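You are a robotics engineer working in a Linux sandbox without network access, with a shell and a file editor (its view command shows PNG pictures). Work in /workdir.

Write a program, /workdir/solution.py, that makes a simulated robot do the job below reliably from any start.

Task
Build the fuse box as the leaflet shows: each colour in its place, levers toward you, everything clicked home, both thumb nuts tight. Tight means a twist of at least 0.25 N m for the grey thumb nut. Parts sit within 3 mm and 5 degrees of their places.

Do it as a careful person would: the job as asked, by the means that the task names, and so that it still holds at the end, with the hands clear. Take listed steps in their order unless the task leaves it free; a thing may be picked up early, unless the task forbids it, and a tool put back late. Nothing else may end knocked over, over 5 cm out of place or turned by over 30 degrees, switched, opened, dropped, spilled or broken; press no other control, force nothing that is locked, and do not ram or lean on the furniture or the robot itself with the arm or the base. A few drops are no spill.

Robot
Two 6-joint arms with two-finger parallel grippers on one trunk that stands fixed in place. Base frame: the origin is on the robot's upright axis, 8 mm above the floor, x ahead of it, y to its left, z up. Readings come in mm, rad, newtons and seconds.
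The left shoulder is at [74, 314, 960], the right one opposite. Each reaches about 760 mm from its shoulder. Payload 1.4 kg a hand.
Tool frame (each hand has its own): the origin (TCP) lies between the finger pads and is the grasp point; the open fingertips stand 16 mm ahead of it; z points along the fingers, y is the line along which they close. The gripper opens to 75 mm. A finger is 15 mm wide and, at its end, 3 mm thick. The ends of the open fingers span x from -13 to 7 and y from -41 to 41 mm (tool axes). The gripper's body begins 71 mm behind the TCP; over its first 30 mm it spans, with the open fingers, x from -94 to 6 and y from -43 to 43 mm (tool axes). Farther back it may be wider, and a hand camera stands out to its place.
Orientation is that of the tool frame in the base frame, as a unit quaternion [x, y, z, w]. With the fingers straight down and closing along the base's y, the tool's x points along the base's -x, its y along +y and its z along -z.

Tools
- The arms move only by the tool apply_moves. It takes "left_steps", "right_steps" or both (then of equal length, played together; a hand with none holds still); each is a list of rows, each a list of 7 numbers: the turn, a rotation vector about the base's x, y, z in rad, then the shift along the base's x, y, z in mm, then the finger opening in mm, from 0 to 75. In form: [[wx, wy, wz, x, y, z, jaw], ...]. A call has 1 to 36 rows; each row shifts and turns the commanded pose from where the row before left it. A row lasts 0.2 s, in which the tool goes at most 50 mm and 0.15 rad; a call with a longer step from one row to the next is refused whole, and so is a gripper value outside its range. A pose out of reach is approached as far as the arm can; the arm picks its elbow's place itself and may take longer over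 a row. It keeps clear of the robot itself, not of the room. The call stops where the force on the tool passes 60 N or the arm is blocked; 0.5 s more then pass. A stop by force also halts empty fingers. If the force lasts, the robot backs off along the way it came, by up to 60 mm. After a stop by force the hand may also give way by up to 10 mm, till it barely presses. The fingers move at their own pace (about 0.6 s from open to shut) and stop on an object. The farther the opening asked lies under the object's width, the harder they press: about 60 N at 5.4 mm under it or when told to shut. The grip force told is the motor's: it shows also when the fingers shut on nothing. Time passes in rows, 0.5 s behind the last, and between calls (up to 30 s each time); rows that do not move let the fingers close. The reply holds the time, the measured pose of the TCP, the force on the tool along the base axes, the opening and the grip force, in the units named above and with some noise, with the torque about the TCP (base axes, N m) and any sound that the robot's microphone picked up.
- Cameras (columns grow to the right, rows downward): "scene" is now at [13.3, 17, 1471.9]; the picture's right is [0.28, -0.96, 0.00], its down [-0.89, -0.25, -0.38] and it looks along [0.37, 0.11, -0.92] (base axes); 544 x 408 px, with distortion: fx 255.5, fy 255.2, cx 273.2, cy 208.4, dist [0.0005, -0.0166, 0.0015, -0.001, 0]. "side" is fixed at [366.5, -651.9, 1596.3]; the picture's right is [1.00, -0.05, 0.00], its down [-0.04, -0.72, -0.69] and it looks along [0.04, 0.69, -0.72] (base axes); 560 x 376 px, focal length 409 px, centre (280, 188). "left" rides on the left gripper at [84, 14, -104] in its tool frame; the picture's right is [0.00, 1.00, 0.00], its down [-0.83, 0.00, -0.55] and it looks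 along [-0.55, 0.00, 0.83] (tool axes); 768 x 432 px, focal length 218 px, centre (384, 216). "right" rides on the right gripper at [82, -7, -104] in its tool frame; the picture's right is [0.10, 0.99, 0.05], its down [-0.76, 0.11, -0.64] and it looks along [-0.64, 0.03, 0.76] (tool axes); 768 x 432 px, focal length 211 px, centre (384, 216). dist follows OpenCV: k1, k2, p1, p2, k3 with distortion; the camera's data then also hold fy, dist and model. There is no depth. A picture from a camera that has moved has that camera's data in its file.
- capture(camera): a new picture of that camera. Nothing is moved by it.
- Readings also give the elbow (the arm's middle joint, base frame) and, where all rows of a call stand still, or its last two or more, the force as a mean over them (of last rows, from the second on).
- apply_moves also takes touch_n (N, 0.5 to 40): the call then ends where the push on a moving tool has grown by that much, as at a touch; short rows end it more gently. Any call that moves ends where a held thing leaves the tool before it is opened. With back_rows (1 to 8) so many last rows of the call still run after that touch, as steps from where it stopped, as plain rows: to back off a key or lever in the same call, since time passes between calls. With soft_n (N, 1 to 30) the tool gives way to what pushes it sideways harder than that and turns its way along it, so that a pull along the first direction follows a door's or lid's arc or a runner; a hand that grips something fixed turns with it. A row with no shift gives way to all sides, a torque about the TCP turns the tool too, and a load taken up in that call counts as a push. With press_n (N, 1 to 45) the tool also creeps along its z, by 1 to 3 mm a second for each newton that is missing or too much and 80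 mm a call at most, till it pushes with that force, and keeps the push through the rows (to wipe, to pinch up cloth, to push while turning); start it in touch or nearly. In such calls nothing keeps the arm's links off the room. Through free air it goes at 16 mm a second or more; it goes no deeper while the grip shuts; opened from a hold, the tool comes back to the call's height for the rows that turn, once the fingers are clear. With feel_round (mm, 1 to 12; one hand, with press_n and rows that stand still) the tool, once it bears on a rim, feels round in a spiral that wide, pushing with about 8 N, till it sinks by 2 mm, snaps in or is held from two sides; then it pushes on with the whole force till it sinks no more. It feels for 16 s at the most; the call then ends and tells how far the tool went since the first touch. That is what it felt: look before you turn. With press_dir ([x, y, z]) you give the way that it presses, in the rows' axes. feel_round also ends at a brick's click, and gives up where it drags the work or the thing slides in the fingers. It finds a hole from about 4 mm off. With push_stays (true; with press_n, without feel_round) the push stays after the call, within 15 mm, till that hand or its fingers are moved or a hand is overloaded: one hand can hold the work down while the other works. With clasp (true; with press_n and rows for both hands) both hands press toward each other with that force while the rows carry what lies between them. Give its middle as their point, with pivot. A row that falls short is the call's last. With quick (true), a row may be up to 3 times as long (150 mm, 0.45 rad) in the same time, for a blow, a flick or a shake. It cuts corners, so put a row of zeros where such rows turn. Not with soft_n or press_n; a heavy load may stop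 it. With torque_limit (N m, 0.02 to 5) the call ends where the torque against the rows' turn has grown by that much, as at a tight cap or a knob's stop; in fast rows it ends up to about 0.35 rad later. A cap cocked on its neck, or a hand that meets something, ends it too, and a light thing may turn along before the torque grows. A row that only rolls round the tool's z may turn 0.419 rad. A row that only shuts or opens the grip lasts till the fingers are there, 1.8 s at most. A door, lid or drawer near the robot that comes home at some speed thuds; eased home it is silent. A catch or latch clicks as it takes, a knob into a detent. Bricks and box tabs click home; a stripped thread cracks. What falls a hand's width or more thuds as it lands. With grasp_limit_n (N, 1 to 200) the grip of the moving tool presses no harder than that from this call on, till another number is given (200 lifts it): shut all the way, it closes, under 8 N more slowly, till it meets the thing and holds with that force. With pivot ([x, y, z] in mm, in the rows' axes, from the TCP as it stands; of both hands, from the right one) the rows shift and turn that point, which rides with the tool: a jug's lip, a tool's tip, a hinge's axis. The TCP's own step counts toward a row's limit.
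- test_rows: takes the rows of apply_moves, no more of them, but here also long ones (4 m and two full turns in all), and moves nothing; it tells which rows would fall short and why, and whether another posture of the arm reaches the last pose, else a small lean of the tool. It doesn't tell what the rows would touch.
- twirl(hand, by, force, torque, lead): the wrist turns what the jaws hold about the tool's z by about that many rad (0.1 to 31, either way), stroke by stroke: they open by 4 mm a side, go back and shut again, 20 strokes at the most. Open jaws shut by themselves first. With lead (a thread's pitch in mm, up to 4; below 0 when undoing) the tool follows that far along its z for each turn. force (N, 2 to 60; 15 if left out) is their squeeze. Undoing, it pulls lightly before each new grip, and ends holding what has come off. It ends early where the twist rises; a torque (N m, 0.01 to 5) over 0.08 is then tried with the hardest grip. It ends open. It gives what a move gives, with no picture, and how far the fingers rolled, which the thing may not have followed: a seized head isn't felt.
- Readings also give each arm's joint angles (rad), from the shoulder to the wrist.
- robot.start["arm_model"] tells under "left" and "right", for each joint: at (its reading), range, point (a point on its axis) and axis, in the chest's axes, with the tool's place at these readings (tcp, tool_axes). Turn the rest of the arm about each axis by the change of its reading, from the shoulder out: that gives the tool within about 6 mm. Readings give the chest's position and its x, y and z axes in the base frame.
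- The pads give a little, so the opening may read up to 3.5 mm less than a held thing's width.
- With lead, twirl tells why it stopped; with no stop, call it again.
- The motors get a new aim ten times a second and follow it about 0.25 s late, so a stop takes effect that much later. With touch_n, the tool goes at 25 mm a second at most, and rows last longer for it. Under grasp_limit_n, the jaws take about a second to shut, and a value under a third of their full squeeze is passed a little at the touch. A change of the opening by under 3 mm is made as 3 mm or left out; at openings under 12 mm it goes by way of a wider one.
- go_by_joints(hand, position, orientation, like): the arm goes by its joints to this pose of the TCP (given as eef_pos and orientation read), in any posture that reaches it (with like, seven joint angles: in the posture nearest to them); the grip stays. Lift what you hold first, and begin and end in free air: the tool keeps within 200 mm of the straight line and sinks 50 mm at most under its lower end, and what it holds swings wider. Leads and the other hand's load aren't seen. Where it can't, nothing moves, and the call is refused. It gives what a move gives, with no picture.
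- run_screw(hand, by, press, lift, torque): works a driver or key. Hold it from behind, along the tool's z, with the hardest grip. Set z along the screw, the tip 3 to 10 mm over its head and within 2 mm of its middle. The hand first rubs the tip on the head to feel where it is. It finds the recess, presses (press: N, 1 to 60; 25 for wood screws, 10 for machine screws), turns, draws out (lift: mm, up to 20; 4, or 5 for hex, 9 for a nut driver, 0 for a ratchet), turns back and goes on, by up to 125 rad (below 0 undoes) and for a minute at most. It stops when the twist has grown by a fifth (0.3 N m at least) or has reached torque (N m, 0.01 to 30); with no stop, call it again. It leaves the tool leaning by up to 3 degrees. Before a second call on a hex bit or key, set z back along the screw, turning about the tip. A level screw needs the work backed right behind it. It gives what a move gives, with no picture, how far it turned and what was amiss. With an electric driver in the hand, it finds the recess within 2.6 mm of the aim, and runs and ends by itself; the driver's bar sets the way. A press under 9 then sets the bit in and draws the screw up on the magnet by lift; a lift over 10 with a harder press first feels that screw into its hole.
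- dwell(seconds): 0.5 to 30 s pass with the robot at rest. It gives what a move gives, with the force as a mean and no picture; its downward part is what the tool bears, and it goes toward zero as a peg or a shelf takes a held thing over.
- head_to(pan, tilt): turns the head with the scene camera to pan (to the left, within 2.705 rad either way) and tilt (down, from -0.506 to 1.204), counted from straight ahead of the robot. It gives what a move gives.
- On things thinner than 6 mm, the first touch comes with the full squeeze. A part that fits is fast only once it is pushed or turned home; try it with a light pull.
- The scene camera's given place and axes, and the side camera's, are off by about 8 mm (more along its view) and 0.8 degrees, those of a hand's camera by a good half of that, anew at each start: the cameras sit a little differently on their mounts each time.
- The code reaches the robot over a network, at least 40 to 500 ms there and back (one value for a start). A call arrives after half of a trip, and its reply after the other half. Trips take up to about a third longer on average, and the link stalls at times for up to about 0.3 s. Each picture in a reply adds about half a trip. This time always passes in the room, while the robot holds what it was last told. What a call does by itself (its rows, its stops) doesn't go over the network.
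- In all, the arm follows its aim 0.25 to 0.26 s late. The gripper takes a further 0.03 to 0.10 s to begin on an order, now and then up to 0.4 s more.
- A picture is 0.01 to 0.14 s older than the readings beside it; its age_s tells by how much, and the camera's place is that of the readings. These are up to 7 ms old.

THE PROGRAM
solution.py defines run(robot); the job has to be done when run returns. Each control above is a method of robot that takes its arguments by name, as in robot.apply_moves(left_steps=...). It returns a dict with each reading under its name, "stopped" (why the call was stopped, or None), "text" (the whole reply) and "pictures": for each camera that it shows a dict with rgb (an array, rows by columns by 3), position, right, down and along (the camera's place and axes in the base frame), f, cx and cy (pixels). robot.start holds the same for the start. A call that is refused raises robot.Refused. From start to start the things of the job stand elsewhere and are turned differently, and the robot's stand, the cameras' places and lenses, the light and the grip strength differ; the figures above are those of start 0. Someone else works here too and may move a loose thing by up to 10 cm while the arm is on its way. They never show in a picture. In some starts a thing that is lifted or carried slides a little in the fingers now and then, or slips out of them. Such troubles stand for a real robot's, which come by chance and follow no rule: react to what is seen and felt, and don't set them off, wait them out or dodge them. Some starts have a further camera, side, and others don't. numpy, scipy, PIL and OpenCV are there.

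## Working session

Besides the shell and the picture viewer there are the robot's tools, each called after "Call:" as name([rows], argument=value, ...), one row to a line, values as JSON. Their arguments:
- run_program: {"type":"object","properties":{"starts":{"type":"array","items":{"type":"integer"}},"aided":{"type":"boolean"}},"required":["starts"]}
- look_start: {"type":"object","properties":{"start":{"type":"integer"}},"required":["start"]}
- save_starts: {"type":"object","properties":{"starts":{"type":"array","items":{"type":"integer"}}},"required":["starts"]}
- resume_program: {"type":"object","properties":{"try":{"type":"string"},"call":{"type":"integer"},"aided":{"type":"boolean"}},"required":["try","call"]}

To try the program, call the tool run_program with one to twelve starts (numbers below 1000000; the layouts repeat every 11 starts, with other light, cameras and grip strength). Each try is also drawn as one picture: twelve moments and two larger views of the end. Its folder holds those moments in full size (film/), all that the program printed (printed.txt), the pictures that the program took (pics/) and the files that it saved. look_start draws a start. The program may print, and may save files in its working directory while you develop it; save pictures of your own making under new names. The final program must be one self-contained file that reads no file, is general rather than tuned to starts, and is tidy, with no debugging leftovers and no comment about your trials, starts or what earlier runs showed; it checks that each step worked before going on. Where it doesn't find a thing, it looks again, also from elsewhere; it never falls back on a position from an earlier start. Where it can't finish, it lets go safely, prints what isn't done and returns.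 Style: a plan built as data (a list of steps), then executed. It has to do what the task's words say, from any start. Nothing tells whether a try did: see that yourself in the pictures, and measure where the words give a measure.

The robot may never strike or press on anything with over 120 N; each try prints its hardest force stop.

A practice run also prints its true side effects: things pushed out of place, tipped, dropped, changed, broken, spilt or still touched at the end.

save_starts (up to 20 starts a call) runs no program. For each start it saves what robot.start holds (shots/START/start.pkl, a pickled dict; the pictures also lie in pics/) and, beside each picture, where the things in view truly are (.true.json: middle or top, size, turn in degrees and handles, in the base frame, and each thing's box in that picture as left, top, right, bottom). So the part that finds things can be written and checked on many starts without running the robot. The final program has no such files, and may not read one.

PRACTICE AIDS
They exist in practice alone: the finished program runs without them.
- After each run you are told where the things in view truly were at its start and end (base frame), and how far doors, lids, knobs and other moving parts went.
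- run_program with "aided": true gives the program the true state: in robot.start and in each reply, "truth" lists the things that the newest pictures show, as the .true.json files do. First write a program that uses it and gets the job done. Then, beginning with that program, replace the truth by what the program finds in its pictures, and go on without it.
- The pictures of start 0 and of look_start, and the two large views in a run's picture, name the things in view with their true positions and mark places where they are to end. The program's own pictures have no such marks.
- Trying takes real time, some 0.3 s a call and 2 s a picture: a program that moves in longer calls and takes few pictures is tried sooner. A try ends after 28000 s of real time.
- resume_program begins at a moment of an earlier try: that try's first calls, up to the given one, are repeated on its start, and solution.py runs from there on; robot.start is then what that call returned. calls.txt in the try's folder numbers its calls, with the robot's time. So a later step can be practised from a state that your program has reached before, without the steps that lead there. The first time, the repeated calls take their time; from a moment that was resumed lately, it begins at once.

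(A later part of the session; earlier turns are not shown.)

```bash
cd /workdir && cat src/j_work.py
```

```text
# --------------------------------------------------------------------------------------------
# Handling parts
# --------------------------------------------------------------------------------------------

IN_HAND = np.array([0.8, 0.15, 0.8, 0.7 * DEG, 1.0 * DEG, 0.7 * DEG])    # how a part may shift when it is gripped
LIGHT_PUSH, FIRM_PUSH, HARD_PUSH = 7.0, 18.0, 48.0      # N
SNUG, TIGHT = 0.18, 0.45        # N m
HOLD_POINTS = [(x, -68, 42.9) for x in (-100, -50, 0, 50, 100)]     # on the cover
PATIENCE = 8        # setbacks in one step
DITHER = [(0, 0, 0.7), (0, 0, 2.5), (1, 0, -1), (-1, 0, 1), (0, 1, 4), (0, -1, 0), (1.7, 1, -2.5), (-1.7, -1, 2.5),
          (1.7, -1, 0), (-1.7, 1, 0)]       # mm to the right, mm away, and degrees of lean to the right


class Fitter(Crew):
    def __init__(self, robot):
        super().__init__(robot)
        self.fitted = {}

    def seat(self, step):
        """The place for a step's part, counted from the base or from the fitted part that bears it."""
        place = np.array(step.place) * self.world.scale
        for part, done in self.fitted.items():
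            if done.kind == step.on:
                return part.pose @ shift(place - np.array(done.place) * self.world.scale)
        return self.world.base.pose @ shift(place)

    def nearest_hand(self, point):
        free = [hand for hand in self.hands if not self.world.held_by(hand)]
        return min(free, key=lambda hand: np.linalg.norm(point - ROOT[hand.side]))

    def seek(self, parts):
        """Looks for lost parts: where they were last, then all over the table, and at last on other things."""
        world, views = self.world, []
        rounds = [[(self.nearest_hand(p), np.r_[p[:2], world.ground(p)[0]], distance, UP) for distance in (240, 280, 280, 320)]
                  for p in (part.last_place for part in parts) if p is not None]
        rounds += [[(hand, *spot) for spot in self.tour(hand)] for hand in self.hands]
        for spots in rounds:
            for hand, target, distance, toward in spots:
                self.park(self.other(hand))
                views.append(self.look_at(hand, target, distance, 95, toward=toward, unlike=views))
            self.spot(Search(views, world), parts)
            if any(part.rel is not None for part in parts):
                return
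        self.spot(Rummage(views, world), parts)

    def take(self, hand, part, grasp):
        """Shuts the fingers on a part and makes it the hand's.  The pads centre it and square it up."""
        world, grasps = self.world, grasps_of(part.kind, self.world.scale)
        G, width = grasps.poses[grasp], grasps.widths[grasp]
        self.open(hand, 0, grasp_limit_n=200)
        if not width - 4 < hand.width < width + 2.5:
            missed = f'the fingers shut to {hand.width:.1f} mm, not {width:.1f} mm'
            self.open(hand, max(width, hand.width) + 9)
            if not isinstance(part.parent, Hand):
                world.lose(part)
            raise Setback(missed)
        off = gap(shift(PAD_MIDDLE), inv(hand.pose) @ part.pose @ G @ shift(PAD_MIDDLE)) * [1, 0, 1, 0, 1, 0]
        pads = hand.pose @ shift(PAD_MIDDLE)
        world.put(part, pads @ twist(off) @ shift(-PAD_MIDDLE) @ inv(G), hand, IN_HAND, pads)
        part.grasp, part.hold, part.grip_width = grasp, G, hand.width

    @contextmanager
    def way_back(self, hand):
        """After a setback, takes the hand back to a little over where it is now."""
        start = self.aimed_pose(hand)
        try:
            yield
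        except Setback:
            self.line(hand, raised(start, 8), 10)
            raise

    def pick(self, part, leg):
        world, hand, grasps = self.world, leg.hand, grasps_of(part.kind, self.world.scale)
        self.park(self.other(hand))
        world.put(part, leg.pose, part.parent, spread(1.5, 60 / part.shape.radius, 0.4))
        relief, opening = world.relief(), grasps.askew(part.pose, leg.skew)[1][leg.grasp]

        def tool():
            return off_ground(world, *grasps.askew(part.pose, leg.skew))[leg.grasp]

        hand.jaw = opening
        hand.open_to(opening)
        height = self.clear_above(hand, raised(tool(), 16), relief)[2, 3] - tool()[2, 3]
        self.travel(hand, raised(tool(), height), relief)
        views = [self.examine(hand, part)]
        for side in (1, -1):
            if part.doubts.max() > -0.3:
                self.go_before(hand, part.centre, 170, toward=side * part.pose[:3, 2] * [1, 1, 0] + 0.7 * UP, unlike=views)
                views.append(self.examine(hand, part))
        if len(views) > 1:
            hand.jaw = opening
            self.travel(hand, raised(tool(), height), relief)
            self.look(hand)
        self.settle(hand, raised(tool(), height - 6), 1.0)
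        self.look(hand)
        self.settle(hand, raised(tool(), height - 6), 1.0)
        with self.way_back(hand):
            self.step(hand, (6 - height) * UP, 8)
            self.look(hand)
            if self.settle(hand, tool(), 0.8, tries=3) > 2.5:
                raise Setback(f'the fingers do not get round the {part.kind}')
            if part.centre[2] < world.ground(part.centre)[0] + 4:       # a thin part is taken right at the ground
                self.step(hand, -2.5 * UP, 2)
            self.take(hand, part, leg.grasp)
        self.step(hand, 3 * UP, 3)
        self.line(hand, self.clear_above(hand, self.aimed_pose(hand), world.relief()), 12)
        self.check_grip(hand)
        self.examine(hand, part)

    def drag(self, part, leg):
        """Sets the shut fingertips lightly on a part and slides it along."""
        world, hand, relief = self.world, leg.hand, self.world.relief()
        self.park(self.other(hand))
        self.open(hand, 0)
        world.put(part, leg.pose, world.board, spread(2, 80 / part.shape.radius, 0.15))
        tip = lowest_tip(leg.tool)

        def tool(height):
            moved = apply(part.pose @ inv(leg.pose) @ leg.tool - leg.tool, tip)
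            return shift(moved * [1, 1, 0] + height * UP) @ leg.tool

        self.travel(hand, self.clear_above(hand, tool(16), relief), relief)
        self.examine(hand, part)
        self.line(hand, tool(4), 8)
        self.look(hand)
        self.settle(hand, tool(2), 1.0, [tip], 4)
        loads = [braced(hand.side, hand.aim, share * LIGHT_PUSH * UP, tip) for share in np.linspace(0, 1, 5)]
        way = self.straight(hand, raised(self.aimed_pose(hand), -2), shift(leg.way) @ tool(0), 7)
        loads += [braced(hand.side, aim, LIGHT_PUSH * (UP - 0.3 * unit(leg.way)), tip) for aim in way]
        self.play(hand, loads, rest=2, slack=30)
        self.play(hand, between(hand.aim, way[-1], 4, 1), slack=30)
        world.put(part, shift(leg.way) @ part.pose, world.board, spread(4, 5, 0.1))
        self.line(hand, self.clear_above(hand, raised(self.aimed_pose(hand), 16), world.relief()), 6)
        self.examine(hand, part)

    def check_grip(self, hand):
        part = self.world.held_by(hand)
        if part and hand.width < min(0.8 + part.grip_width / 4, part.grip_width - 0.8):
            self.world.lose(part)
            raise Setback(f'the {part.kind} has slipped out')

    def check_hold(self, hand, part, *things):
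        """Sees how the part sits in the fingers."""
        world, pads = self.world, hand.pose @ shift(PAD_MIDDLE)
        self.check_grip(hand)
        world.loosen(part, IN_HAND * 0.5, pads)
        view = self.look(hand, part, *things)
        if part.shown >= 25 and not part.seen:
            T, support = self.search_for(part, view).swung(part, pads)
            if support > 0.25:
                world.put(part, T, hand, 2 * IN_HAND, pads)
        if note_slide(part):
            raise Setback(f'the {part.kind} has slid in the fingers')

    def let_go(self, hand, part, parent, T):
        """Opens the fingers and lifts them.  The part is expected to come to rest at T."""
        self.open(hand, max(hand.width + 9, 15))
        distance, angle = apart(part.pose, T)
        self.line(hand, raised(self.aimed_pose(hand), 10), 10)
        self.world.put(part, T, parent, spread(1 + distance / 3, 50 / part.shape.radius + angle / 2))
        self.line(hand, self.clear_above(hand, raised(self.aimed_pose(hand), 5), self.world.relief()), 10)
        self.look(hand, self.world.base, part)

    def lay(self, part, leg):
        world, hand, relief = self.world, part.parent, self.world.relief()
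        self.park(self.other(hand))
        self.travel(hand, self.clear_above(hand, leg.pose @ inv(part.rel), relief), relief)
        self.check_hold(hand, part)
        self.settle(hand, raised(leg.pose @ inv(part.rel), 4), 1.5, apply(part.rel, part.shape.corners))
        self.lower(hand, (leg.pose @ inv(part.rel))[2, 3] - 0.7)
        self.ease(hand)
        self.let_go(hand, part, world.board, part.pose)
        for _ in range(4):
            self.open(hand, 0)
            if hand.width < 1.5:
                return
            self.wipe(hand, relief)

    def wipe(self, hand, relief):
        """Levers off what clings to a finger, by setting the fingers on the ground at another slant."""
        tips = self.aimed_pose(hand) @ shift(0, 0, TIP)
        poses = np.array([tips @ turn('y', pitch) @ shift(0, 0, -TIP) for pitch in (-30, 30)])
        self.open(hand, hand.width + 20)
        self.line(hand, poses[np.argmin(reach_cost(hand, raised(poses, -25)) + relief.cost(poses, hand.width) + poses[:, 2, 2])])
        self.lower(hand, hand.pose[2, 3] - 45)
        self.step(hand, 35 * UP, 8)

    def hand_over(self, part, leg):
        world, giver, taker, grasps = self.world, part.parent, leg.hand, grasps_of(part.kind, self.world.scale)
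        G, relief = grasps.poses[leg.grasp], world.relief()
        self.park(taker)
        self.travel(giver, leg.pose @ inv(part.rel), relief)
        self.check_hold(giver, part)
        taker.jaw = grasps.openings[leg.grasp] + 4
        self.travel(taker, part.pose @ G @ shift(0, 0, -60), relief)
        self.examine(taker, part)
        with self.way_back(taker):
            for back, tolerance in ((35, 3), (18, 1.2), (0, 0.8)):
                self.settle(taker, part.pose @ G @ shift(0, 0, -back), tolerance)
                self.look(taker)
            self.look(giver)
            self.settle(taker, part.pose @ G, 0.8)
            self.take(taker, part, leg.grasp)
        self.open(giver, giver.width + 12)
        self.line(giver, self.aimed_pose(giver) @ shift(0, 0, -50), 12)
        self.look(giver)
        self.park(giver)

    def fit(self, part, leg, step):
        """Puts a held part into its place, lets go of it, and pushes it home if it is not there yet."""
        world, hand, self.clicked = self.world, part.parent, False

        def home():
            return self.clicked if step.snaps else self.in_place(part, step)

        if not self.insert(part, leg, step):
            self.lay(part, Route(world, part).put_down())
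            raise Setback(f'the {part.kind} does not go into its place')
        self.ease(hand)
        self.let_go(hand, part, world.base, self.seat(step) @ shift(0, 0, step.thread) @ leg.pose)
        if step.push and not home():
            self.push_home(part, step)
        if not home():
            raise Setback(f'the {part.kind} is not home')

    def insert(self, part, leg, step):
        """Lowers a held part into its place, a little to another side each time, till it goes in."""
        world, hand, relief = self.world, part.parent, self.world.relief()
        aside, middle, pushes = 4 * step.abuts, shift(part.shape.middle), 3 if step.abuts else 1

        def tool(height, x=0.0, y=0.0, lean=0.0):
            return self.seat(step) @ shift(x, y, height) @ middle @ turn('y', lean) @ inv(middle) @ leg.pose @ inv(part.rel)

        def align(T, tolerance, tries=8):
            return self.settle(hand, T, tolerance, apply(part.rel, part.shape.corners), tries)

        def look():
            for eye in eyes:
                self.look(eye)

        def offsets():
            corners = apply(part.rel, part.shape.corners)
            return apply(hand.pose, corners) - apply(tool(0), corners)

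        def height():
            return np.percentile(offsets()[:, 2], 70)

        def sinks():
            self.lower(hand, tool(step.release)[2, 3])
            if height() > step.release + step.proud:
                self.rub(hand, part)
                self.lower(hand, tool(step.release)[2, 3])
            world.loosen(part, IN_HAND, hand.pose @ shift(PAD_MIDDLE))
            look()
            return self.clicked or height() < step.release + 4.5 and np.linalg.norm(offsets().mean(0)[:2]) < 3

        self.park(self.other(hand))
        self.travel(hand, self.clear_above(hand, tool(step.entry, aside), relief), relief)
        self.jog(0.5)
        self.check_hold(hand, part, world.base)
        for level in np.arange(step.entry + 2, height() + 12, 16)[::-1]:
            align(tool(min(level, max(height(), step.entry + 2)), aside), 1.8, 3)
        for x, y, lean in DITHER:
            eyes = self.watch(hand, part) + [hand]
            for tolerance in (1.0, 0.6):
                look()
                miss = align(tool(step.entry, x + aside / 10, y, lean * step.abuts), tolerance)
            if miss < 3.5 and sinks():
                self.park(self.other(hand))
                force, pushes = min(HARD_PUSH, 4 / abs(leverage(hand.side, hand.arm.q, PAD_MIDDLE)[3:, 2]).max()), pushes - 1
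                if not step.snaps or self.clicked or self.press(hand, force, PAD_MIDDLE, step):
                    return True
                if force < 0.9 * HARD_PUSH or not pushes:
                    return True
            self.step(hand, (tool(max(step.entry + 1, height() + 3))[2, 3] - self.aimed_pose(hand)[2, 3]) * UP, 6)
            self.jog(1.0)
            self.check_hold(hand, part, world.base)
        return False

    def jog(self, size):
        """Allows for the box having been pushed a little, and the cover on it within its play."""
        world = self.world
        world.loosen(world.board, spread(0.2 * size, 0.04 * size, 0))
        world.loosen(world.base, spread(size, 0.4 * size, 0.1))
        for part, step in self.fitted.items():
            if part.kind == 'cover':
                world.fade(part, inv(world.base.pose) @ self.seat(step), 1 - 0.25 * size, spread(1, 0.5, 0.4))

    def in_place(self, part, step):
        """Whether a part is seen to sit in its place, or on the thread over it."""
        middle = shift(part.shape.middle)
        offs = [gap(self.seat(step) @ middle, part.pose @ twin @ middle) for twin in KINDS[part.kind].twins]
        off = min(offs, key=lambda off: np.linalg.norm(off[3:]))
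        if step.thread:
            off[2], off[5] = max(off[2] - step.thread - 2, 0), 0
        return part.seen and np.linalg.norm(off[:3]) < 2.5 and np.linalg.norm(off[3:]) < (4.5 + step.thread) * DEG

    def watch(self, hand, part):
        """Brings the other hand's camera to see a held part from the side.  Lists that hand if it gets there."""
        watcher, top = self.other(hand), apply(part.pose, part.shape.high * UP)
        side = unit(np.cross(UP, hand.camera.pose[:3, 3] - hand.pose[:3, 3]))
        try:
            self.go_before(watcher, top, 190, toward=side * np.sign(side @ (ROOT[watcher.side] - top)) + UP)
        except Setback:
            return []
        return [watcher]

    def lower(self, hand, level):
        """Goes down in short steps till the tool is at a level, or touches something."""
        for _ in range(12):
            if hand.force[2] < TOUCH and hand.pose[2, 3] > level + 0.7:
                self.step(hand, max(level - hand.pose[2, 3], -4) * UP, 2, rest=2)

    def rub(self, hand, part):
        """Circles and twists a part that bears lightly on a rim, so that it finds its way in."""
        start, centre = self.aimed_pose(hand), shift(part.centre)
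        sizes, angles = np.sin(np.linspace(0, np.pi, 24)), np.arange(24) * 50 * DEG
        moves = [shift(2.8 * size * np.cos(a), 2.8 * size * np.sin(a), 0) @ turn('z', 1.2 * size * np.sin(0.6 * a))
                 for size, a in zip(sizes, angles)]
        self.play(hand, [self.aim_for(hand, centre @ move @ inv(centre) @ start) for move in moves], rest=2)
        self.jog(0.5)

    def touch(self, hands, thing, points, avoided=None):
        """Sets a hand's shut fingertips on one of some points of a thing, clear of the other hand's `avoided` poses."""
        world, relief, ways = self.world, self.world.relief(), []
        for hand, point in itertools.product(hands, points):
            poses = facing(hand.side, apply(thing.pose, point)) @ LEANS @ shift(0, 0, -TIP)
            cost = reach_cost(hand, poses) + relief.cost(raised(poses, 5), 0) + 8 * (1 + poses[:, 2, 2]) + abs(poses[:, 2, 1])
            if avoided is not None:
                room = least_gap(arm_balls(hand.side, poses), arm_balls(self.other(hand).side, avoided)).min(1)
                cost += np.where(room > 35, 100 / np.maximum(room, 35), np.inf)
            ways.append((cost.min(), hand, inv(thing.pose) @ poses[np.argmin(cost)]))
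        cost, hand, G = min(ways, key=lambda way: way[0])
        if not np.isfinite(cost):
            return None
        self.park(self.other(hand))
        self.open(hand, 0)
        high = self.clear_above(hand, thing.pose @ G, relief)
        height = high[2, 3] - (thing.pose @ G)[2, 3]
        self.travel(hand, high, relief)
        self.look(hand, world.base)
        self.settle(hand, raised(thing.pose @ G, height - 5), 1.0, [[0, 0, TIP]])
        self.step(hand, (5 - height) * UP, 4)
        self.lower(hand, hand.pose[2, 3] - 8)
        return hand

    def push_home(self, part, step):
        """Pushes a part down with shut fingertips."""
        world = self.world
        proud = part.centre[2] - apply(self.seat(step), part.shape.middle)[2]
        point = apply(inv(part.pose) @ raised(self.seat(step), proud), np.array(step.push) * world.scale)
        hand = self.touch(self.hands, part, [point])
        if hand:
            self.press(hand, HARD_PUSH if step.snaps else FIRM_PUSH, [0, 0, TIP], step)
            self.step(hand, 25 * UP)
            world.put(part, raised(part.pose, -proud), world.base, spread(2, 2))
            self.look(hand, world.base)

    @contextmanager
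    def pressing(self, hand, force, point, slant=0.0):
        """Pushes down ever harder, till something snaps home or the force is reached, and later eases off.

        With a `slant`, that share of the push goes toward the left of the box."""
        start, load = hand.aim, np.zeros(3)
        up, out = UP + slant * self.world.base.pose[:3, 0], unit((apply(hand.pose, WRIST) - ROOT[hand.side]) * [1, 1, 0])
        spot = flexed(hand.side, hand.arm.q, hand.force * UP, point)
        try:
            for _ in range(16):
                strayed = (flexed(hand.side, hand.arm.q, hand.force * UP, point) - spot) * [1, 1, 0]
                if self.clicked or hand.force[2] > force - 1.5 or np.linalg.norm(strayed) > 8.5:
                    break
                aside = hand.force - hand.force[2] * up
                aside -= 0.75 * out * (out @ aside)     # friction shows most along the arm
                load += min(4.5, force - hand.force[2]) * up + 0.6 * (strayed if np.linalg.norm(strayed) > 3.5 else -aside)
                self.play(hand, between(hand.aim, braced(hand.side, start, load, point), 5, 2.5), rest=2)
            yield
        finally:
            self.play(hand, between(hand.aim, start, 8, 4), rest=2)

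    def press(self, hand, force, point, step):
        with self.pressing(hand, force, point, 0.06 * step.abuts):
            return self.clicked

    def ease(self, hand):
        for _ in range(5):
            if hand.force[2] > 3:
                self.step(hand, 0.55 * hand.force[2] * UP, 6, rest=2)

    def longest_stroke(self, step, relief, opening):
        """The hand and grasp that turn a nut the farthest in one stroke, and the stroke's headings."""
        found, headings = [], np.arange(540, 0, -7.5)
        for hand, lean in itertools.product(self.hands, range(-20, 56, 5)):
            G = shift(0, 0, 13) @ turn('y', 180 - lean) @ shift(-PAD_MIDDLE)
            poses = self.seat(step) @ np.array([turn('z', heading) for heading in headings]) @ G
            cost = np.maximum(reach_cost(hand, poses), reach_cost(hand, raised(poses, 15))) + relief.cost(poses, opening)
            for count in range(4, 25):
                worst = np.lib.stride_tricks.sliding_window_view(cost, count).max(1)
                first = np.argmin(worst)
                found.append((worst[first] + 60 / count + abs(lean) / 50, hand, G, headings[first:first + count]))
        cost, *stroke = min(found, key=lambda stroke: stroke[0])
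        if not np.isfinite(cost):
            raise Setback('no hand can turn the nut')
        return stroke

    def tighten(self, part, step):
        """Screws a nut down while the other hand holds the box."""
        world, opening = self.world, 2 * part.shape.high[0] + 9
        hand, G, headings = self.longest_stroke(step, world.relief([part]), opening)
        cover = next(thing for thing in self.fitted if thing.kind == 'cover')

        def tool(heading):
            return self.seat(step) @ turn('z', heading) @ G

        stroke = np.array([raised(tool(heading), height) for heading in headings for height in (0, 50)])
        helper = self.touch([self.other(hand)], cover, np.array(HOLD_POINTS) * world.scale, stroke)
        if not helper:
            self.park(self.other(hand))
        with self.pressing(helper, FIRM_PUSH, [0, 0, TIP]) if helper else nullcontext():
            hand.jaw = opening
            self.travel(hand, self.clear_above(hand, raised(tool(headings[0]), 20), world.relief()), world.relief())
            self.jog(0.5)
            self.look(hand, world.base, part)
            if not self.in_place(part, step):
                world.put(part, part.pose, world.board, spread(1, 3))
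                raise Setback('the nut is not on its stud')
            self.settle(hand, raised(tool(headings[0]), 18), 1.5, [PAD_MIDDLE], 3)
            self.line(hand, tool(headings[0]), 8)
            try:
                tight = any(self.turn_nut(hand, part, tool, headings, turned > 8 * 360)
                            for turned in np.arange(0, 11 * 360, np.ptp(headings)))
            finally:
                self.open(hand, opening)
            self.line(hand, self.clear_above(hand, raised(self.aimed_pose(hand), 20), world.relief()), 10)
            self.park(hand)
        if not tight:
            if (part.pose - self.seat(step))[2, 3] > step.thread - 1:
                world.put(part, part.pose, world.board, spread(1, 3))     # it has not caught, and can be lifted off
            raise Setback('the nut does not get tight')

    def turn_nut(self, hand, part, tool, headings, overdue):
        """One stroke with a grip that slips before the thread is hurt, and a hard one if the nut is snug."""
        opening = hand.jaw

        def swivel(headings):
            self.play(hand, [self.aim_for(hand, tool(heading)) for heading in headings], rest=2)
            return hand.torque[2]

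        def grip(force):
            self.world.loosen(part, spread(0.2, 0.3, 3), part.pose)
            self.jog(0.3)
            self.look(hand)
            self.settle(hand, tool(headings[0]), 1.5, [PAD_MIDDLE], 2)
            self.open(hand, 0, grasp_limit_n=force)
            if hand.width < 1.6 * part.shape.high[0]:
                raise Setback('the fingers miss the nut')

        def go_back(last):
            self.open(hand, opening)
            self.play(hand, [self.aim_for(hand, tool(heading)) for heading in headings[headings >= last][::-1]])

        grip(18)
        snug = swivel(headings) > SNUG or overdue
        print('nut', hand.torque, hand.force.round(), hand.width, snug, _fmt(inv(tool(0)) @ part.pose), _fmt(self.world.base.rel))
        go_back(headings[-1])
        if not snug:
            return False
        grip(200)
        twists = [0.0] * 3
        for heading in np.arange(headings[0], headings[-1], -3.0)[1:]:
            twists.append(swivel([heading]))
            if np.mean(twists[-4:]) >= TIGHT:
                print('final', twists)
                swivel([heading + 3])
                return True
            if len(twists) > 10 and max(twists[-3:]) < SNUG - 0.04:
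                break
        print('final', twists)
        go_back(heading)
        return False

    def bring(self, step):
        """Takes a part of the step's kind from where it lies to its place.  Tells whether that has worked."""
        actions = {'drag': self.drag, 'pick': self.pick, 'lay': self.lay, 'pass': self.hand_over,
                   'fit': lambda part, leg: self.fit(part, leg, step)}
        shunned, part, leg, placed, setbacks = [], None, None, False, 0
        for _ in range(80):
            try:
                if placed:
                    if step.thread:
                        self.tighten(part, step)
                    self.fitted[part] = step
                    return True
                if leg and leg.then and not note_slide(part):
                    leg = leg.then
                else:
                    part, leg = self.choose(step, shunned)
                if leg.action == 'pick' and part.kind == step.kind:
                    shunned.append((leg.hand, leg.grasp))
                actions[leg.action](part, leg)
                placed = leg.action == 'fit'
            except Setback as trouble:
                print(f'{step.kind}: {trouble}')
                leg, placed, setbacks = None, placed and part.parent is self.world.base, setbacks + 1
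                if setbacks > PATIENCE:
                    break
        return False

    def choose(self, step, shunned):
        """The part that is easiest to bring, or one that is in its way, and its next leg."""
        world, goal = self.world, raised(self.seat(step), step.release)
        for hand in self.hands:
            self.check_grip(hand)
            if part := world.held_by(hand):
                leg = part.kind == step.kind and Route(world, part, goal, shunned).next_leg()
                return part, leg or Route(world, part).put_down()
        wanted = [part for part in world.parts if part.kind == step.kind and part not in self.fitted]
        if all(part.rel is None for part in wanted):
            self.seek(wanted)
        loose = [part for part in world.parts if part.rel is not None and part not in self.fitted]
        wanted = [part for part in wanted if part in loose]
        shut_in = [Route(world, other, without=wanted) for other in loose if other.kind == step.hinders]
        for part, route in itertools.product(wanted, shut_in):
            if route.hindered_by((part.shape, goal)) and (leg := Route(world, route.part).next_leg()):
                return route.part, leg
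        ways = [first_move(world, part, loose, goal, shunned) for part in wanted]
        _, part, leg = min(ways, key=lambda way: way[0], default=[None] * 3)
        if not leg:
            for part in wanted:
                world.lose(part)
            raise Setback('no way to bring it is found' if wanted else 'it is not in sight')
        return part, leg

    def withdraw(self):
        """Lays down what the hands hold, and takes them away from the work."""
        for hand in sorted(self.hands, key=lambda hand: not self.world.held_by(hand)):
            for _ in range(3):
                with suppress(Setback):
                    self.check_grip(hand)
                    if part := self.world.held_by(hand):
                        self.lay(part, Route(self.world, part).put_down())
            with suppress(Setback):
                self.open(hand, max(hand.width + 9, 15))
                self.park(hand)
```

```bash
cd /workdir && cat src/k_job.py src/c2_kinds.py src/e_arm.py; cat dev/lib.py | head -150
```

```text
# --------------------------------------------------------------------------------------------
# The job
# --------------------------------------------------------------------------------------------

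@dataclass(frozen=True)
class Step:
    kind: str
    place: tuple            # in the box
    entry: float            # the height over its place at which the part is lined up
    abuts: bool = False     # whether it has to slide down along a neighbour on its left
    release: float = 0.0    # the height at which it is let go, if the fingers cannot follow it down
    push: tuple = None      # the point on it where fingertips can push it home
    snaps: bool = False     # whether it clicks when it is home
    proud: float = 1.6      # how high it may stand before that push without being caught on a rim
    on: str = None          # the fitted part that bears it, if that has some play
    hinders: str = None     # parts that it might shut in, and that are moved out of its lee first
    thread: float = 0.0     # the height from which it is screwed down


def device_step(kind, slot, entry=8):
    return Step(kind, (slot * PITCH, 0, 6.2), entry, abuts=True, push=(0, 3, 64), snaps=True, proud=4.5)


PLAN = [
    Step('grommet', (-43.5, 80.25, 5), 20, release=8, push=(0, 0, 16.2)),
    Step('grommet', (43.5, 80.25, 5), 20, release=8, push=(0, 0, 16.2)),
    Step('earth bar', (0, EARTH_Y, 15.8), 12, push=(0, 0, 15), snaps=True, proud=3.5),
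    device_step('switch', -4.5),
    *[device_step(colour, slot) for slot, colour in enumerate(ROW[:-1], -3)],
    device_step(ROW[-1], 5, entry=22),
    Step('brown busbar', (0, -39.1, 48.8), 9, push=(0, 0, 11)),
    Step('blue busbar', (0, 39.1, 48.8), 9, push=(0, 0, 11)),
    Step('cover', (0, 0, 22.3), 19, push=(0, -30, 42.9), hinders='nut'),
    Step('strip', (0, STRIP_Y, 65.2), 5, push=(0, 0, 9.8), snaps=True, proud=4.5, on='cover'),
    Step('nut', (-STUD_X, STUD_Y, 65.2), 16, release=7, thread=7),
    Step('nut', (STUD_X, STUD_Y, 65.2), 16, release=7, thread=7),
]


def run(robot):
    fitter, steps = Fitter(robot), list(PLAN)
    try:
        fitter.survey()
        while steps and fitter.bring(steps[0]):
            steps.pop(0)
        fitter.withdraw()
    except Setback as trouble:
        print(trouble)
    print('Not fitted: ' + ', '.join(step.kind for step in steps) if steps else 'The fuse box is built.')


@dataclass
class Patch:
    """A box on a part whose two sides along `axis` can be pinched."""
    axis: str
    x: object
    y: object
    z: object
    cost: float = 0.0
    skews: str = ''         # an axis about which the fingers may be askew at first, as the part will follow
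    fussy: float = 0.0      # the cost of coming at it diagonally


@dataclass
class Kind:
    solids: list
    count: int = 1
    paints: tuple = ()      # the colours that it is sought by
    rests: tuple = ()       # the ways in which it can lie, upright first
    twins: tuple = ()       # the turns that leave it as it was
    patches: tuple = ()
    heft: float = 0.01      # cost for each mm that it is held off its middle
    lays: tuple = ()        # the ways in which it is safely laid down, if not all of them
    drag: float = 3.0       # the cost of sliding it, which is high if it tips easily
    slants: int = 24        # from how many directions a patch may be approached
    core: float = None      # the height of the middle of its bulk, if thin parts stand out from that
    period: float = None    # the spacing of features that repeat along it

    @cached_property
    def look_alikes(self):
        """The turns about its middle that change it, but leave it in about the same space."""
        shape, found = Shape(self.solids), [np.eye(4)]
        size, middle = shape.high - shape.low, shift(shape.middle if self.core is None else self.core * UP)
        for R in Rotation.create_group('O').as_matrix():
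            known = any(np.allclose((T @ twin)[:3, :3], R, atol=1e-6) for T in found for twin in self.twins)
            if not known and abs(abs(R @ size) - size).max() < 14:
                found.append(middle @ pose(R) @ inv(middle))
        return found[1:]

    def unlikeliness(self, T):
        """Log odds against a pose: things seldom lie on their heads."""
        return 0.5 * (max((T @ twin)[2, 2] for twin in self.twins) < -0.7)


UPRIGHT = (np.eye(4),)
HALF_TURN = UPRIGHT + (turn('z', 180),)
ROLLED = UPRIGHT + (turn('x', 90), turn('x', 180))


def device_kind(solids, count, paint, half, slants=24):
    patches = [Patch('y', half, 21.6, (42.6, 64)), Patch('x', half, 21.6, (40, 64), 0.5),
               Patch('x', half, 43.5, (5, 42.6), 1)]
    patches += [Patch('z', half, (k * 21.6, k * 43.5), (0, 42.6), 1) for k in (-1, 1)]
    return Kind(solids, count, (paint,), UPRIGHT + (turn('y', 90), turn('y', -90)), UPRIGHT, patches, 0.02, (), 12, slants)


def busbar_kind(colour):
    teeth = np.arange(-4, 5) * PITCH
    patches = [Patch('y', 78.1, 2.8, (0, 11), 0, 'x')]
    patches += [Patch('z', (x - 6, x + 6), 2.8, (-7.7, 11), 1, 'y', 8) for x in teeth[[0, 1, 7, 8]]]
    return Kind(busbar_model(colour), 1, (colour,), ROLLED, HALF_TURN, patches, lays=(turn('x', 90), turn('x', -90)),
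                core=5.5, period=PITCH)


KINDS = {
    'board': Kind(board_model()),
    'base': Kind(base_model()),
    'cover': Kind(cover_model(), 1, ('white',), UPRIGHT, UPRIGHT,
                  [Patch('x', (k * 108.8, k * 119.4), (-37.4, 13.3), (42.9, 57)) for k in (-1, 1)], 0.03),
    'strip': Kind(strip_model(), 1, ('red', 'yellow'), ROLLED[:2] + (turn('x', -90),), UPRIGHT,
                  [Patch('y', 95.7, 7.7, (0, 9.8)), Patch('y', 95.7, 7.7, (3, 9.8)), Patch('z', 95.7, 7.7, (0, 9.8))]),
    **{colour: device_kind(breaker_model(colour, top), ROW.count(colour), colour, 8.35)
       for colour, top in dict(blue=69.6, red=70.6, yellow=68.6, green=67.6, orange=66.7).items()},
    'blue busbar': busbar_kind('blue'),
    'brown busbar': busbar_kind('brown'),
    'earth bar': Kind(earth_model(), 1, ('fir',), ROLLED, HALF_TURN,
                      [Patch('y', 53, 5.5, (0, 10.7)), Patch('z', 48.4, 5.5, (0, 15))], period=SCREW_PITCH),
    'grommet': Kind(grommet_model(), 2, ('black',), ROLLED[:2],
                    HALF_TURN + tuple(shift(0, 0, 16.2) @ turn(axis, 180) for axis in 'xy'),
                    [Patch(axis, 17.2, 5.6, (0, 16.2), cost) for axis, cost in dict(y=0, x=1.5, z=1).items()], drag=12),
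    'switch': device_kind(switch_model(), 1, 'white', 17, 48),
    'nut': Kind(nut_model(), 2, ('slate',), ROLLED + (turn('x', 50),), tuple(turn('z', a) for a in range(0, 360, 15)),
                [Patch('y', 5, 13, (6.3, 17))], 0.1, ROLLED[:2], 20, 90, 11.6),
}

# --------------------------------------------------------------------------------------------
# The arms' geometry
# --------------------------------------------------------------------------------------------

SIDES = ('left', 'right')
ROOT = {'left': np.array([60, 300, 959.9]), 'right': np.array([60, -300, 959.9])}
UPPER, FORE, BEND, LINK = 264.0, np.hypot(60, 245), np.arctan2(60, 245), 74.0
WRIST = np.array([-44.0, 0.0, -166.3])      # the wrist's centre in the tool frame
LOWEST = np.array([-2.58, -1.535, 0.035, -1.535, 0.035, -2.059])
HIGHEST = np.array([2.58, 2.059, 3.054, 1.535, 3.106, 2.059])
GIVE = np.array([0.17, 0.16, 0.15, 2.5, 4.5, 4.5]) * DEG      # how far each motor yields to 1 N m
FLEX = np.array([0, 0.03, 0.08, 0.07, 0.43, 0]) * DEG         # and each joint beyond what the motor reads
RESERVE = 10.0      # of the reach stays unused, because a straight arm strays from its readings
STRETCHED = np.array([0, 1.0, 1.2, 0.6, 1.57, 0])     # a usual posture at work


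def dot(a, b):
    return (a * b).sum(-1)


def joints(side, T, bends=0):
    """The joint angles for tool poses, and how far (about mm) these lie within the arm's reach."""
    x, z = T[..., :3, 0], T[..., :3, 2]
    wrist = T[..., :3, 3] + T[..., :3, :3] @ WRIST - ROOT[side]
    out = unit(wrist * [1, 1, 0])
    lean = np.arctan2(dot(z, out), z[..., 2]) % (2 * np.pi)
    r, h = dot(wrist, out) - 20 - LINK * np.sin(lean), wrist[..., 2] - LINK * np.cos(lean)
    elbow = np.arccos(np.clip((r * r + h * h - UPPER ** 2 - FORE ** 2) / (2 * UPPER * FORE), -1, 1))
    shoulder = np.arctan2(r, h) - np.arctan2(FORE * np.sin(elbow), UPPER + FORE * np.cos(elbow))
    hinge = np.cos(lean)[..., None] * out - np.sin(lean)[..., None] * UP
    q = np.stack([np.arctan2(out[..., 1], out[..., 0]), shoulder, elbow + BEND, lean - shoulder - elbow - BEND,
                  np.arccos(np.clip(dot(z, np.cross(UP, out)), -1, 1)),
                  np.arctan2(dot(np.cross(hinge, x), z), dot(hinge, x))], -1) - bends
    return q, np.minimum(UPPER + FORE - RESERVE - np.hypot(r, h), 150 * np.minimum(q - LOWEST, HIGHEST - q).min(-1))


def linkage(side, q):
    """For joint angles: the tool's pose, and a point on each joint's axis and that axis."""
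    q = np.moveaxis(np.asarray(q, float), -1, 0)[..., None]
    out = np.concatenate([np.cos(q[0]), np.sin(q[0]), 0 * q[0]], -1)
    across = np.cross(UP, out)

    def toward(angle):
        return np.sin(angle) * out + np.cos(angle) * UP

    lean = q[1] + q[2] + q[3]
    shoulder = ROOT[side] + 20 * out
    elbow = shoulder + UPPER * toward(q[1])
    fore = elbow + FORE * toward(q[1] + q[2] - BEND)
    wrist = fore + LINK * toward(lean)
    hinge = toward(lean + np.pi / 2)
    z = np.sin(q[4]) * toward(lean) + np.cos(q[4]) * across
    x = np.cos(q[5]) * hinge + np.sin(q[5]) * np.cross(z, hinge)
    T = np.zeros(out.shape[:-1] + (4, 4))
    T[..., :3, :3], T[..., 3, 3] = np.stack([x, np.cross(z, x), z], -1), 1
    T[..., :3, 3] = wrist - T[..., :3, :3] @ WRIST
    points = np.stack([ROOT[side] + 0 * out, shoulder, elbow, fore, wrist, wrist], -2)
    return T, points, np.stack([UP + 0 * out, across, across, across, hinge, z], -2)


def torques(side, q):
    """About the torque of the arm's own weight on each joint, in N m."""
    T, points, axes = linkage(side, q)
    masses = [(1.2, 1, points[1:3].mean(0)), (0.9, 2, points[2:4].mean(0)), (0.5, 3, points[3:5].mean(0)),
              (0.75, 5, apply(T, [-40, 0, -105]))]
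    return sum(dot(axes, np.cross(centre - points, -UP)) * kg * 0.00981 * (np.arange(6) <= last)
               for kg, last, centre in masses)


def leverage(side, q, point):
    """The torque on each joint (N m) for 1 N along each axis, at a point of the tool."""
    T, points, axes = linkage(side, q)
    return np.cross(axes, apply(T, point) - points) / 1000


def flexed(side, q, force, point):
    """Where a point of the tool is when a force acts on it."""
    return apply(linkage(side, q + FLEX * (leverage(side, q, point) @ force))[0], point)


def braced(side, aim, force, point):
    """The aim with which the arm stays where it is under a force at a point of the tool."""
    q = joints(side, shift(-0.3 * force * UP) @ aim)[0]
    return linkage(side, np.clip(q - GIVE * (leverage(side, q, point) @ force), LOWEST + 0.01, HIGHEST - 0.01))[0]
import sys,time,os; sys.path.insert(0,'/workdir/dev')
from base import *
for f in sorted(glob.glob('/workdir/src/*.py'),key=lambda f:f.replace('_',' ')): exec(compile(open(f).read(),f,'exec'))
toolpose=reading_pose
def rundir(run,start=None): return glob.glob(f'/workdir/runs/{run:03d}_start'+('*' if start is None else str(start)))[0]
def overlay(v,E,s=2,win=None,Ms=None):
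    o=cv2.resize(v.rgb.astype(np.uint8),None,fx=s,fy=s,interpolation=cv2.INTER_CUBIC)
    for j,e in enumerate(E):
        off=e.places-(e.pixels*e.normal).sum(1)[:,None]; g=(e.trust*np.exp(-.5*off**2)).max(1) if len(off) else []
        for p,q in zip(e.pixels,g): cv2.circle(o,(int((p[0]*s-.5)*16),int((p[1]*s-.5)*16)),16 if s>=2 else 8,(0,255,0) if q>.25 else (255,0,0),-1,cv2.LINE_AA,4)
    if win: o=o[int(win[1]*s):int(win[3]*s),int(win[0]*s):int(win[2]*s)]
    return o
def loadlog(run,start=None):
    L=[]
    for f in sorted(glob.glob(rundir(run,start)+'/log[0-9]*.pkl')): L+=pickle.load(open(f,'rb'))
    return L
def decode(p): return dict(p,rgb=cv2.imdecode(p['rgb'],1)[:,:,::-1].copy())
def logviews(run,st,flipped=False):
    out=[]; last=None
    for e in loadlog(run,st):
        if 'left_eef_pos' in e['r']: last=e['r']
        if e['name']=='capture':
            for c,p in e['r']['pictures'].items():
                p=decode(p); v=View(flip(p) if flipped and c in SIDES else p); v.cam=c; v.last=last; v.e=e; v.pic=p
                if c in SIDES: v.tool=toolpose(last,c); v.w=last[c+'_gripper_width']
                out.append(v)
    return out
def load9(st):
    """views of run 9 in the board's frame"""
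    C=pickle.load(open(f'/workdir/dev/c9_{st}.pkl','rb')); V=logviews(9,st)[1:]; K=inv(C['board'])
    for v,P,T in zip(V,C['poses'],C['tools']):
        v.pose=K@P; v.own=[(Shape(fingers_model(v.w,range(3))),K@T),(Shape(palm_model(v.w)),K@T)]
    sh={k:Shape(KINDS[k].solids,C['scale']) for k in KINDS}
    return V,sh,[(sh['board'],np.eye(4)),(sh['base'],K@C['base']),(Shape(table_model()),np.eye(4))],C
exec(open('/workdir/dev/ckpt.py').read())
def fmt(T): return f"{T[:3,3].round(1).tolist()} {np.degrees(rotvec(T)).round(1).tolist()}"
def ck(run,st,n): return load_state(open(glob.glob(rundir(run,st)+f'/ck{n:04d}_*')[0],'rb').read())
def extra_text(r):
    return ' | '.join(l for l in r['text'].split('\n') if l and l!='taken' and not l.startswith(('left','right','clock','chest','head pan','stops so far')))
def calls(L,a,b,name=None):
    for e in L:
        if not a<=e['n']<=b: continue
        r=e['r']; kw=e['kw']
        if e['name']=='capture':
            s=''
            if name: s=' '.join(f"{t['centre']} y{t['yaw']:.0f} t{t['tilt']} {t['foot_top_z']}" for t in r.get('truth',[]) if name in t['name']).replace('.0','')
            if 'things' in e:
                B=inv(e['things'][1][1]); s+=''.join(f" | {k} {fmt(B@T)} {n} {u:.2f}" for k,T,n,u,h in e['things'] if h)+f" base {e['things'][1][3]:.2f}"
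            print(e['n'],'cap',kw['camera'][0],s); continue
        h=kw.get('hand') or ('left' if 'left_steps' in kw else 'right'); rows=np.array(kw.get(h+'_steps',[[0]*7]),float)
        print(e['n'],h[0],len(rows),rows[:,3:6].sum(0).round(1).tolist(),{k:v for k,v in kw.items() if 'steps' not in k and k!='press_dir'} or '','->',np.array(r[h+'_eef_pos']).tolist(),'F',np.round(r.get(h+'_mean force',r[h+'_wrist_force'])).astype(int).tolist(),'w',r[h+'_gripper_width'],extra_text(r)[:170])
def eview(e):
    c=e['kw']['camera']; v=View(decode(e['r']['pictures'][c]))
    if 'cam' in e: v.pose=e['cam']; v.develop(e['gain'],np.array([e['palette'][i] if n in GROUND else c for i,(n,c) in enumerate(PAINTS.items())],np.float32))
    return v
@cache
def kshape(k,s): return Shape(KINDS[k].solids,s)
def eitems(e):
    B=e['things'][0][1]
    return [(kshape(k,e['scale']),T) for k,T,*_ in e['things']]+[(Shape(fingers_model(w,range(3))+palm_model(w)),T) for T,w in e['hands'].values()]+[(Shape(table_model()),B),(Shape(leaflet_model(208,'white')),B@e['leaflet'])]
def show(L,ns,name='a',win=(234,20,534,220),s=2,mode='side',cols=None):
    ims=[]; D={e['n']:e for e in L}
    for n in ns:
        e=D[n]; v=eview(e); x0,y0,x1,y1=win or (0,0,*v.size)
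        up=lambda a:np.ascontiguousarray(cv2.resize(np.clip(a,0,255).astype(np.uint8),None,fx=s,fy=s,interpolation=cv2.INTER_CUBIC)[::-1,::-1])
        im=up(v.rgb[y0:y1,x0:x1]); more=[]
        if 'things' in e and mode!='raw':
            d=Drawing(v,eitems(e),(np.array([x0,y0]),np.array([x1,y1])),fine=max(int(s),1))
            if mode=='side': more=[up(d.rgb)]
            else:
                f=d.face[::-1,::-1]; m=(f!=np.roll(f,1,0))|(f!=np.roll(f,1,1)); m&=(np.add.outer(np.arange(len(m)),np.arange(m.shape[1]))%3==0); im[m]=(255,0,255)
        cv2.putText(im,str(n),(3,14),0,.5,(255,0,0),1); ims+=[im]+more
    sheet(ims,cols or 2,name)
def moves(L,name,tol=1.6):
    last=[]
    for e in L:
        if e['name']!='capture': continue
        for t in e['r'].get('truth',[]):
            if name in t['name'] and not any(np.abs(np.array(t['centre'])-c).max()<tol for c in last):
                last.append(t['centre']); print(e['n'],t['centre'],t['yaw'],t['tilt'],t['foot_top_z'])
def sounds(L): print([(e['n'],extra_text(e['r'])[:60]) for e in L if extra_text(e['r'])])
def tcalls(L,a,b,name,ref=None):
    """compact calls; truth of the nearest `name` to the held part, in the frame of the truth `ref`=(name, kit xyz of its centre)"""
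    out=[]; R=None
    for e in L:
        r=e['r']; kw=e['kw']
        if ref and 'things' in e:
            for t in r.get('truth',[]):
                if ref[0] in t['name']: B=e['things'][1][1]; R=pose(B[:3,:3],np.array(t['centre'])-B[:3,:3]@(np.array(ref[1])*e['scale']))
        if not a<=e['n']<=b: continue
        if e['name']=='capture':
            s=f"\n{e['n']} cap{kw['camera'][0]}"
            if 'things' in e:
                B=inv(e['things'][1][1]); H=[(k,T,n,u) for k,T,n,u,h in e['things'] if h]
                for k,T,n,u in H:
                    c=apply(T,kshape(k,e['scale']).middle); s+=f" est{apply(B,c).round(1).tolist()}{np.degrees(rotvec(B@T)).round(1).tolist()} {n}/{u:.2f}"
                    tt=[t for t in r.get('truth',[]) if name in t['name']]
                    if tt:
                        t=min(tt,key=lambda t:np.linalg.norm(t['centre']-c)); s+=f" true{(apply(inv(R),t['centre']) if R is not None else np.array(t['centre'])).round(1).tolist()} y{t['yaw']:.0f} t{t['tilt']}"
                s+=f" b{e['things'][1][3]:.2f}"
            out.append(s.replace(', ',',')); continue
        h=kw.get('hand') or ('left' if 'left_steps' in kw else 'right'); rows=np.array(kw.get(h+'_steps',[[0]*7]),float)
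        out.append(f" | {rows[:,3:6].sum(0).round().astype(int).tolist()}F{np.round(r.get(h+'_mean force',r[h+'_wrist_force'])).astype(int).tolist()}".replace(', ',',')+(f" w{r[h+'_gripper_width']}" if abs(rows[:,:6]).max()<1e-9 else '')+extra_text(r)[:70])
    print(''.join(out))
def crops(items,name='a',size=300,cols=4,mode='side',margin=10):
    """items: (entry, kind[, index]) -> real|model crops around that thing"""
    ims=[]
    for e,kind in items:
        v=eview(e); C=[T for k,T,*_ in e['things'] if k==kind]; T=min(C,key=lambda T:np.linalg.norm(T[:3,3]-apply(v.pose,[0,-30,150])))
        lo,hi=v.window([(kshape(kind,e['scale']),T)],margin); c=(lo+hi)//2; r=min(max(hi-lo)//2,214); c=np.clip(c,r,v.size-r); lo,hi=c-r,c+r
        up=lambda a:np.ascontiguousarray(cv2.resize(np.clip(a,0,255).astype(np.uint8),(size,size),interpolation=cv2.INTER_CUBIC)[::-1,::-1])
        im=up(v.rgb[lo[1]:hi[1],lo[0]:hi[0]]); cv2.putText(im,str(e['n']),(3,14),0,.5,(255,0,0),1); ims.append(im)
        if mode=='side': ims.append(up(Drawing(v,eitems(e),(lo,hi),fine=3).rgb))
    sheet(ims,cols,name)
def near(L,kind,d=200):
    return [(e['n'],round(np.linalg.norm(T[:3,3]-e['cam'][:3,3])),round(float(u),2),(h or '-')[0]) for e in L if 'things' in e for k,T,n,u,h in e['things'] if k==kind and n>20 and np.linalg.norm(T[:3,3]-e['cam'][:3,3])<d]
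exec(open('/workdir/dev/tune.py').read())
exec(open('/workdir/dev/det.py').read())
def cap(L,n): return min((e for e in L if 'things' in e),key=lambda e:abs(e['n']-n+.1))
def resid(L,start):
    """reading minus integrated command, per call"""
    out=[]; aim={}
    for e in L:
        r,kw=e['r'],e['kw']
        if not aim: aim={h:reading_pose(start or r,h) for h in SIDES}
        if e['name']!='apply_moves': continue
        h='left' if 'left_steps' in kw else 'right'
        for row in kw[h+'_steps']: aim[h]=nudge(aim[h],np.roll(row[:6],3))
        T=reading_pose(r,h); out.append((e['n'],h,gap(aim[h],T),np.array(r.get(h+'_mean force',r[h+'_wrist_force'])),extra_text(r)))
        if r['stopped']: aim[h]=T
    return out
def at(L,ns,point=None,r=60,size=240,cols=5,name='a',model=False,items=None):
    """crops round a base-frame point (or the tool) in several captures; r in mm"""
    ims=[]
    for LL,n,p in items or [(L,n,point) for n in ns]:
        e=cap(LL,n); v=eview(e); p=apply(e['hands'][e['kw']['camera']][0],[0,0,15]) if p is None else np.array(p,float)
        c=v.project(p).astype(int); k=int(min(r*v.f/max(apply(inv(v.pose),p)[2],30),200)); c=np.clip(c,k,v.size-k); lo,hi=c-k,c+k
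        up=lambda a:np.ascontiguousarray(cv2.resize(np.clip(a,0,255).astype(np.uint8),(size,size),interpolation=cv2.INTER_CUBIC)[::-1,::-1])
        im=up(v.rgb[lo[1]:hi[1],lo[0]:hi[0]]); cv2.putText(im,str(e['n']),(3,14),0,.5,(255,0,0),1); ims.append(im)
        if model: ims.append(up(Drawing(v,eitems(e),(lo,hi),fine=3).rgb))
    sheet(ims,cols,name)
def caps(L,a,b): return [e['n'] for e in L if 'things' in e and a<=e['n']<=b]
exec(open('/workdir/dev/presses.py').read())
def restore(F,e):
    """sets a checkpointed crew to the estimates of a capture entry; gives hand and view"""
    W=F.world; h=W.hands[e['kw']['camera']]
    v=View(decode(e['r']['pictures'][h.side])); v.develop(h.gain,h.palette); v.pose=e['cam']
    for s,(T,w) in e['hands'].items():
        H=W.hands[s]; H.open_to(w); H.rel=inv(H.arm.pose)@T
    for t,(k,T,n,u,_) in zip(W.known(),e['things']):
```

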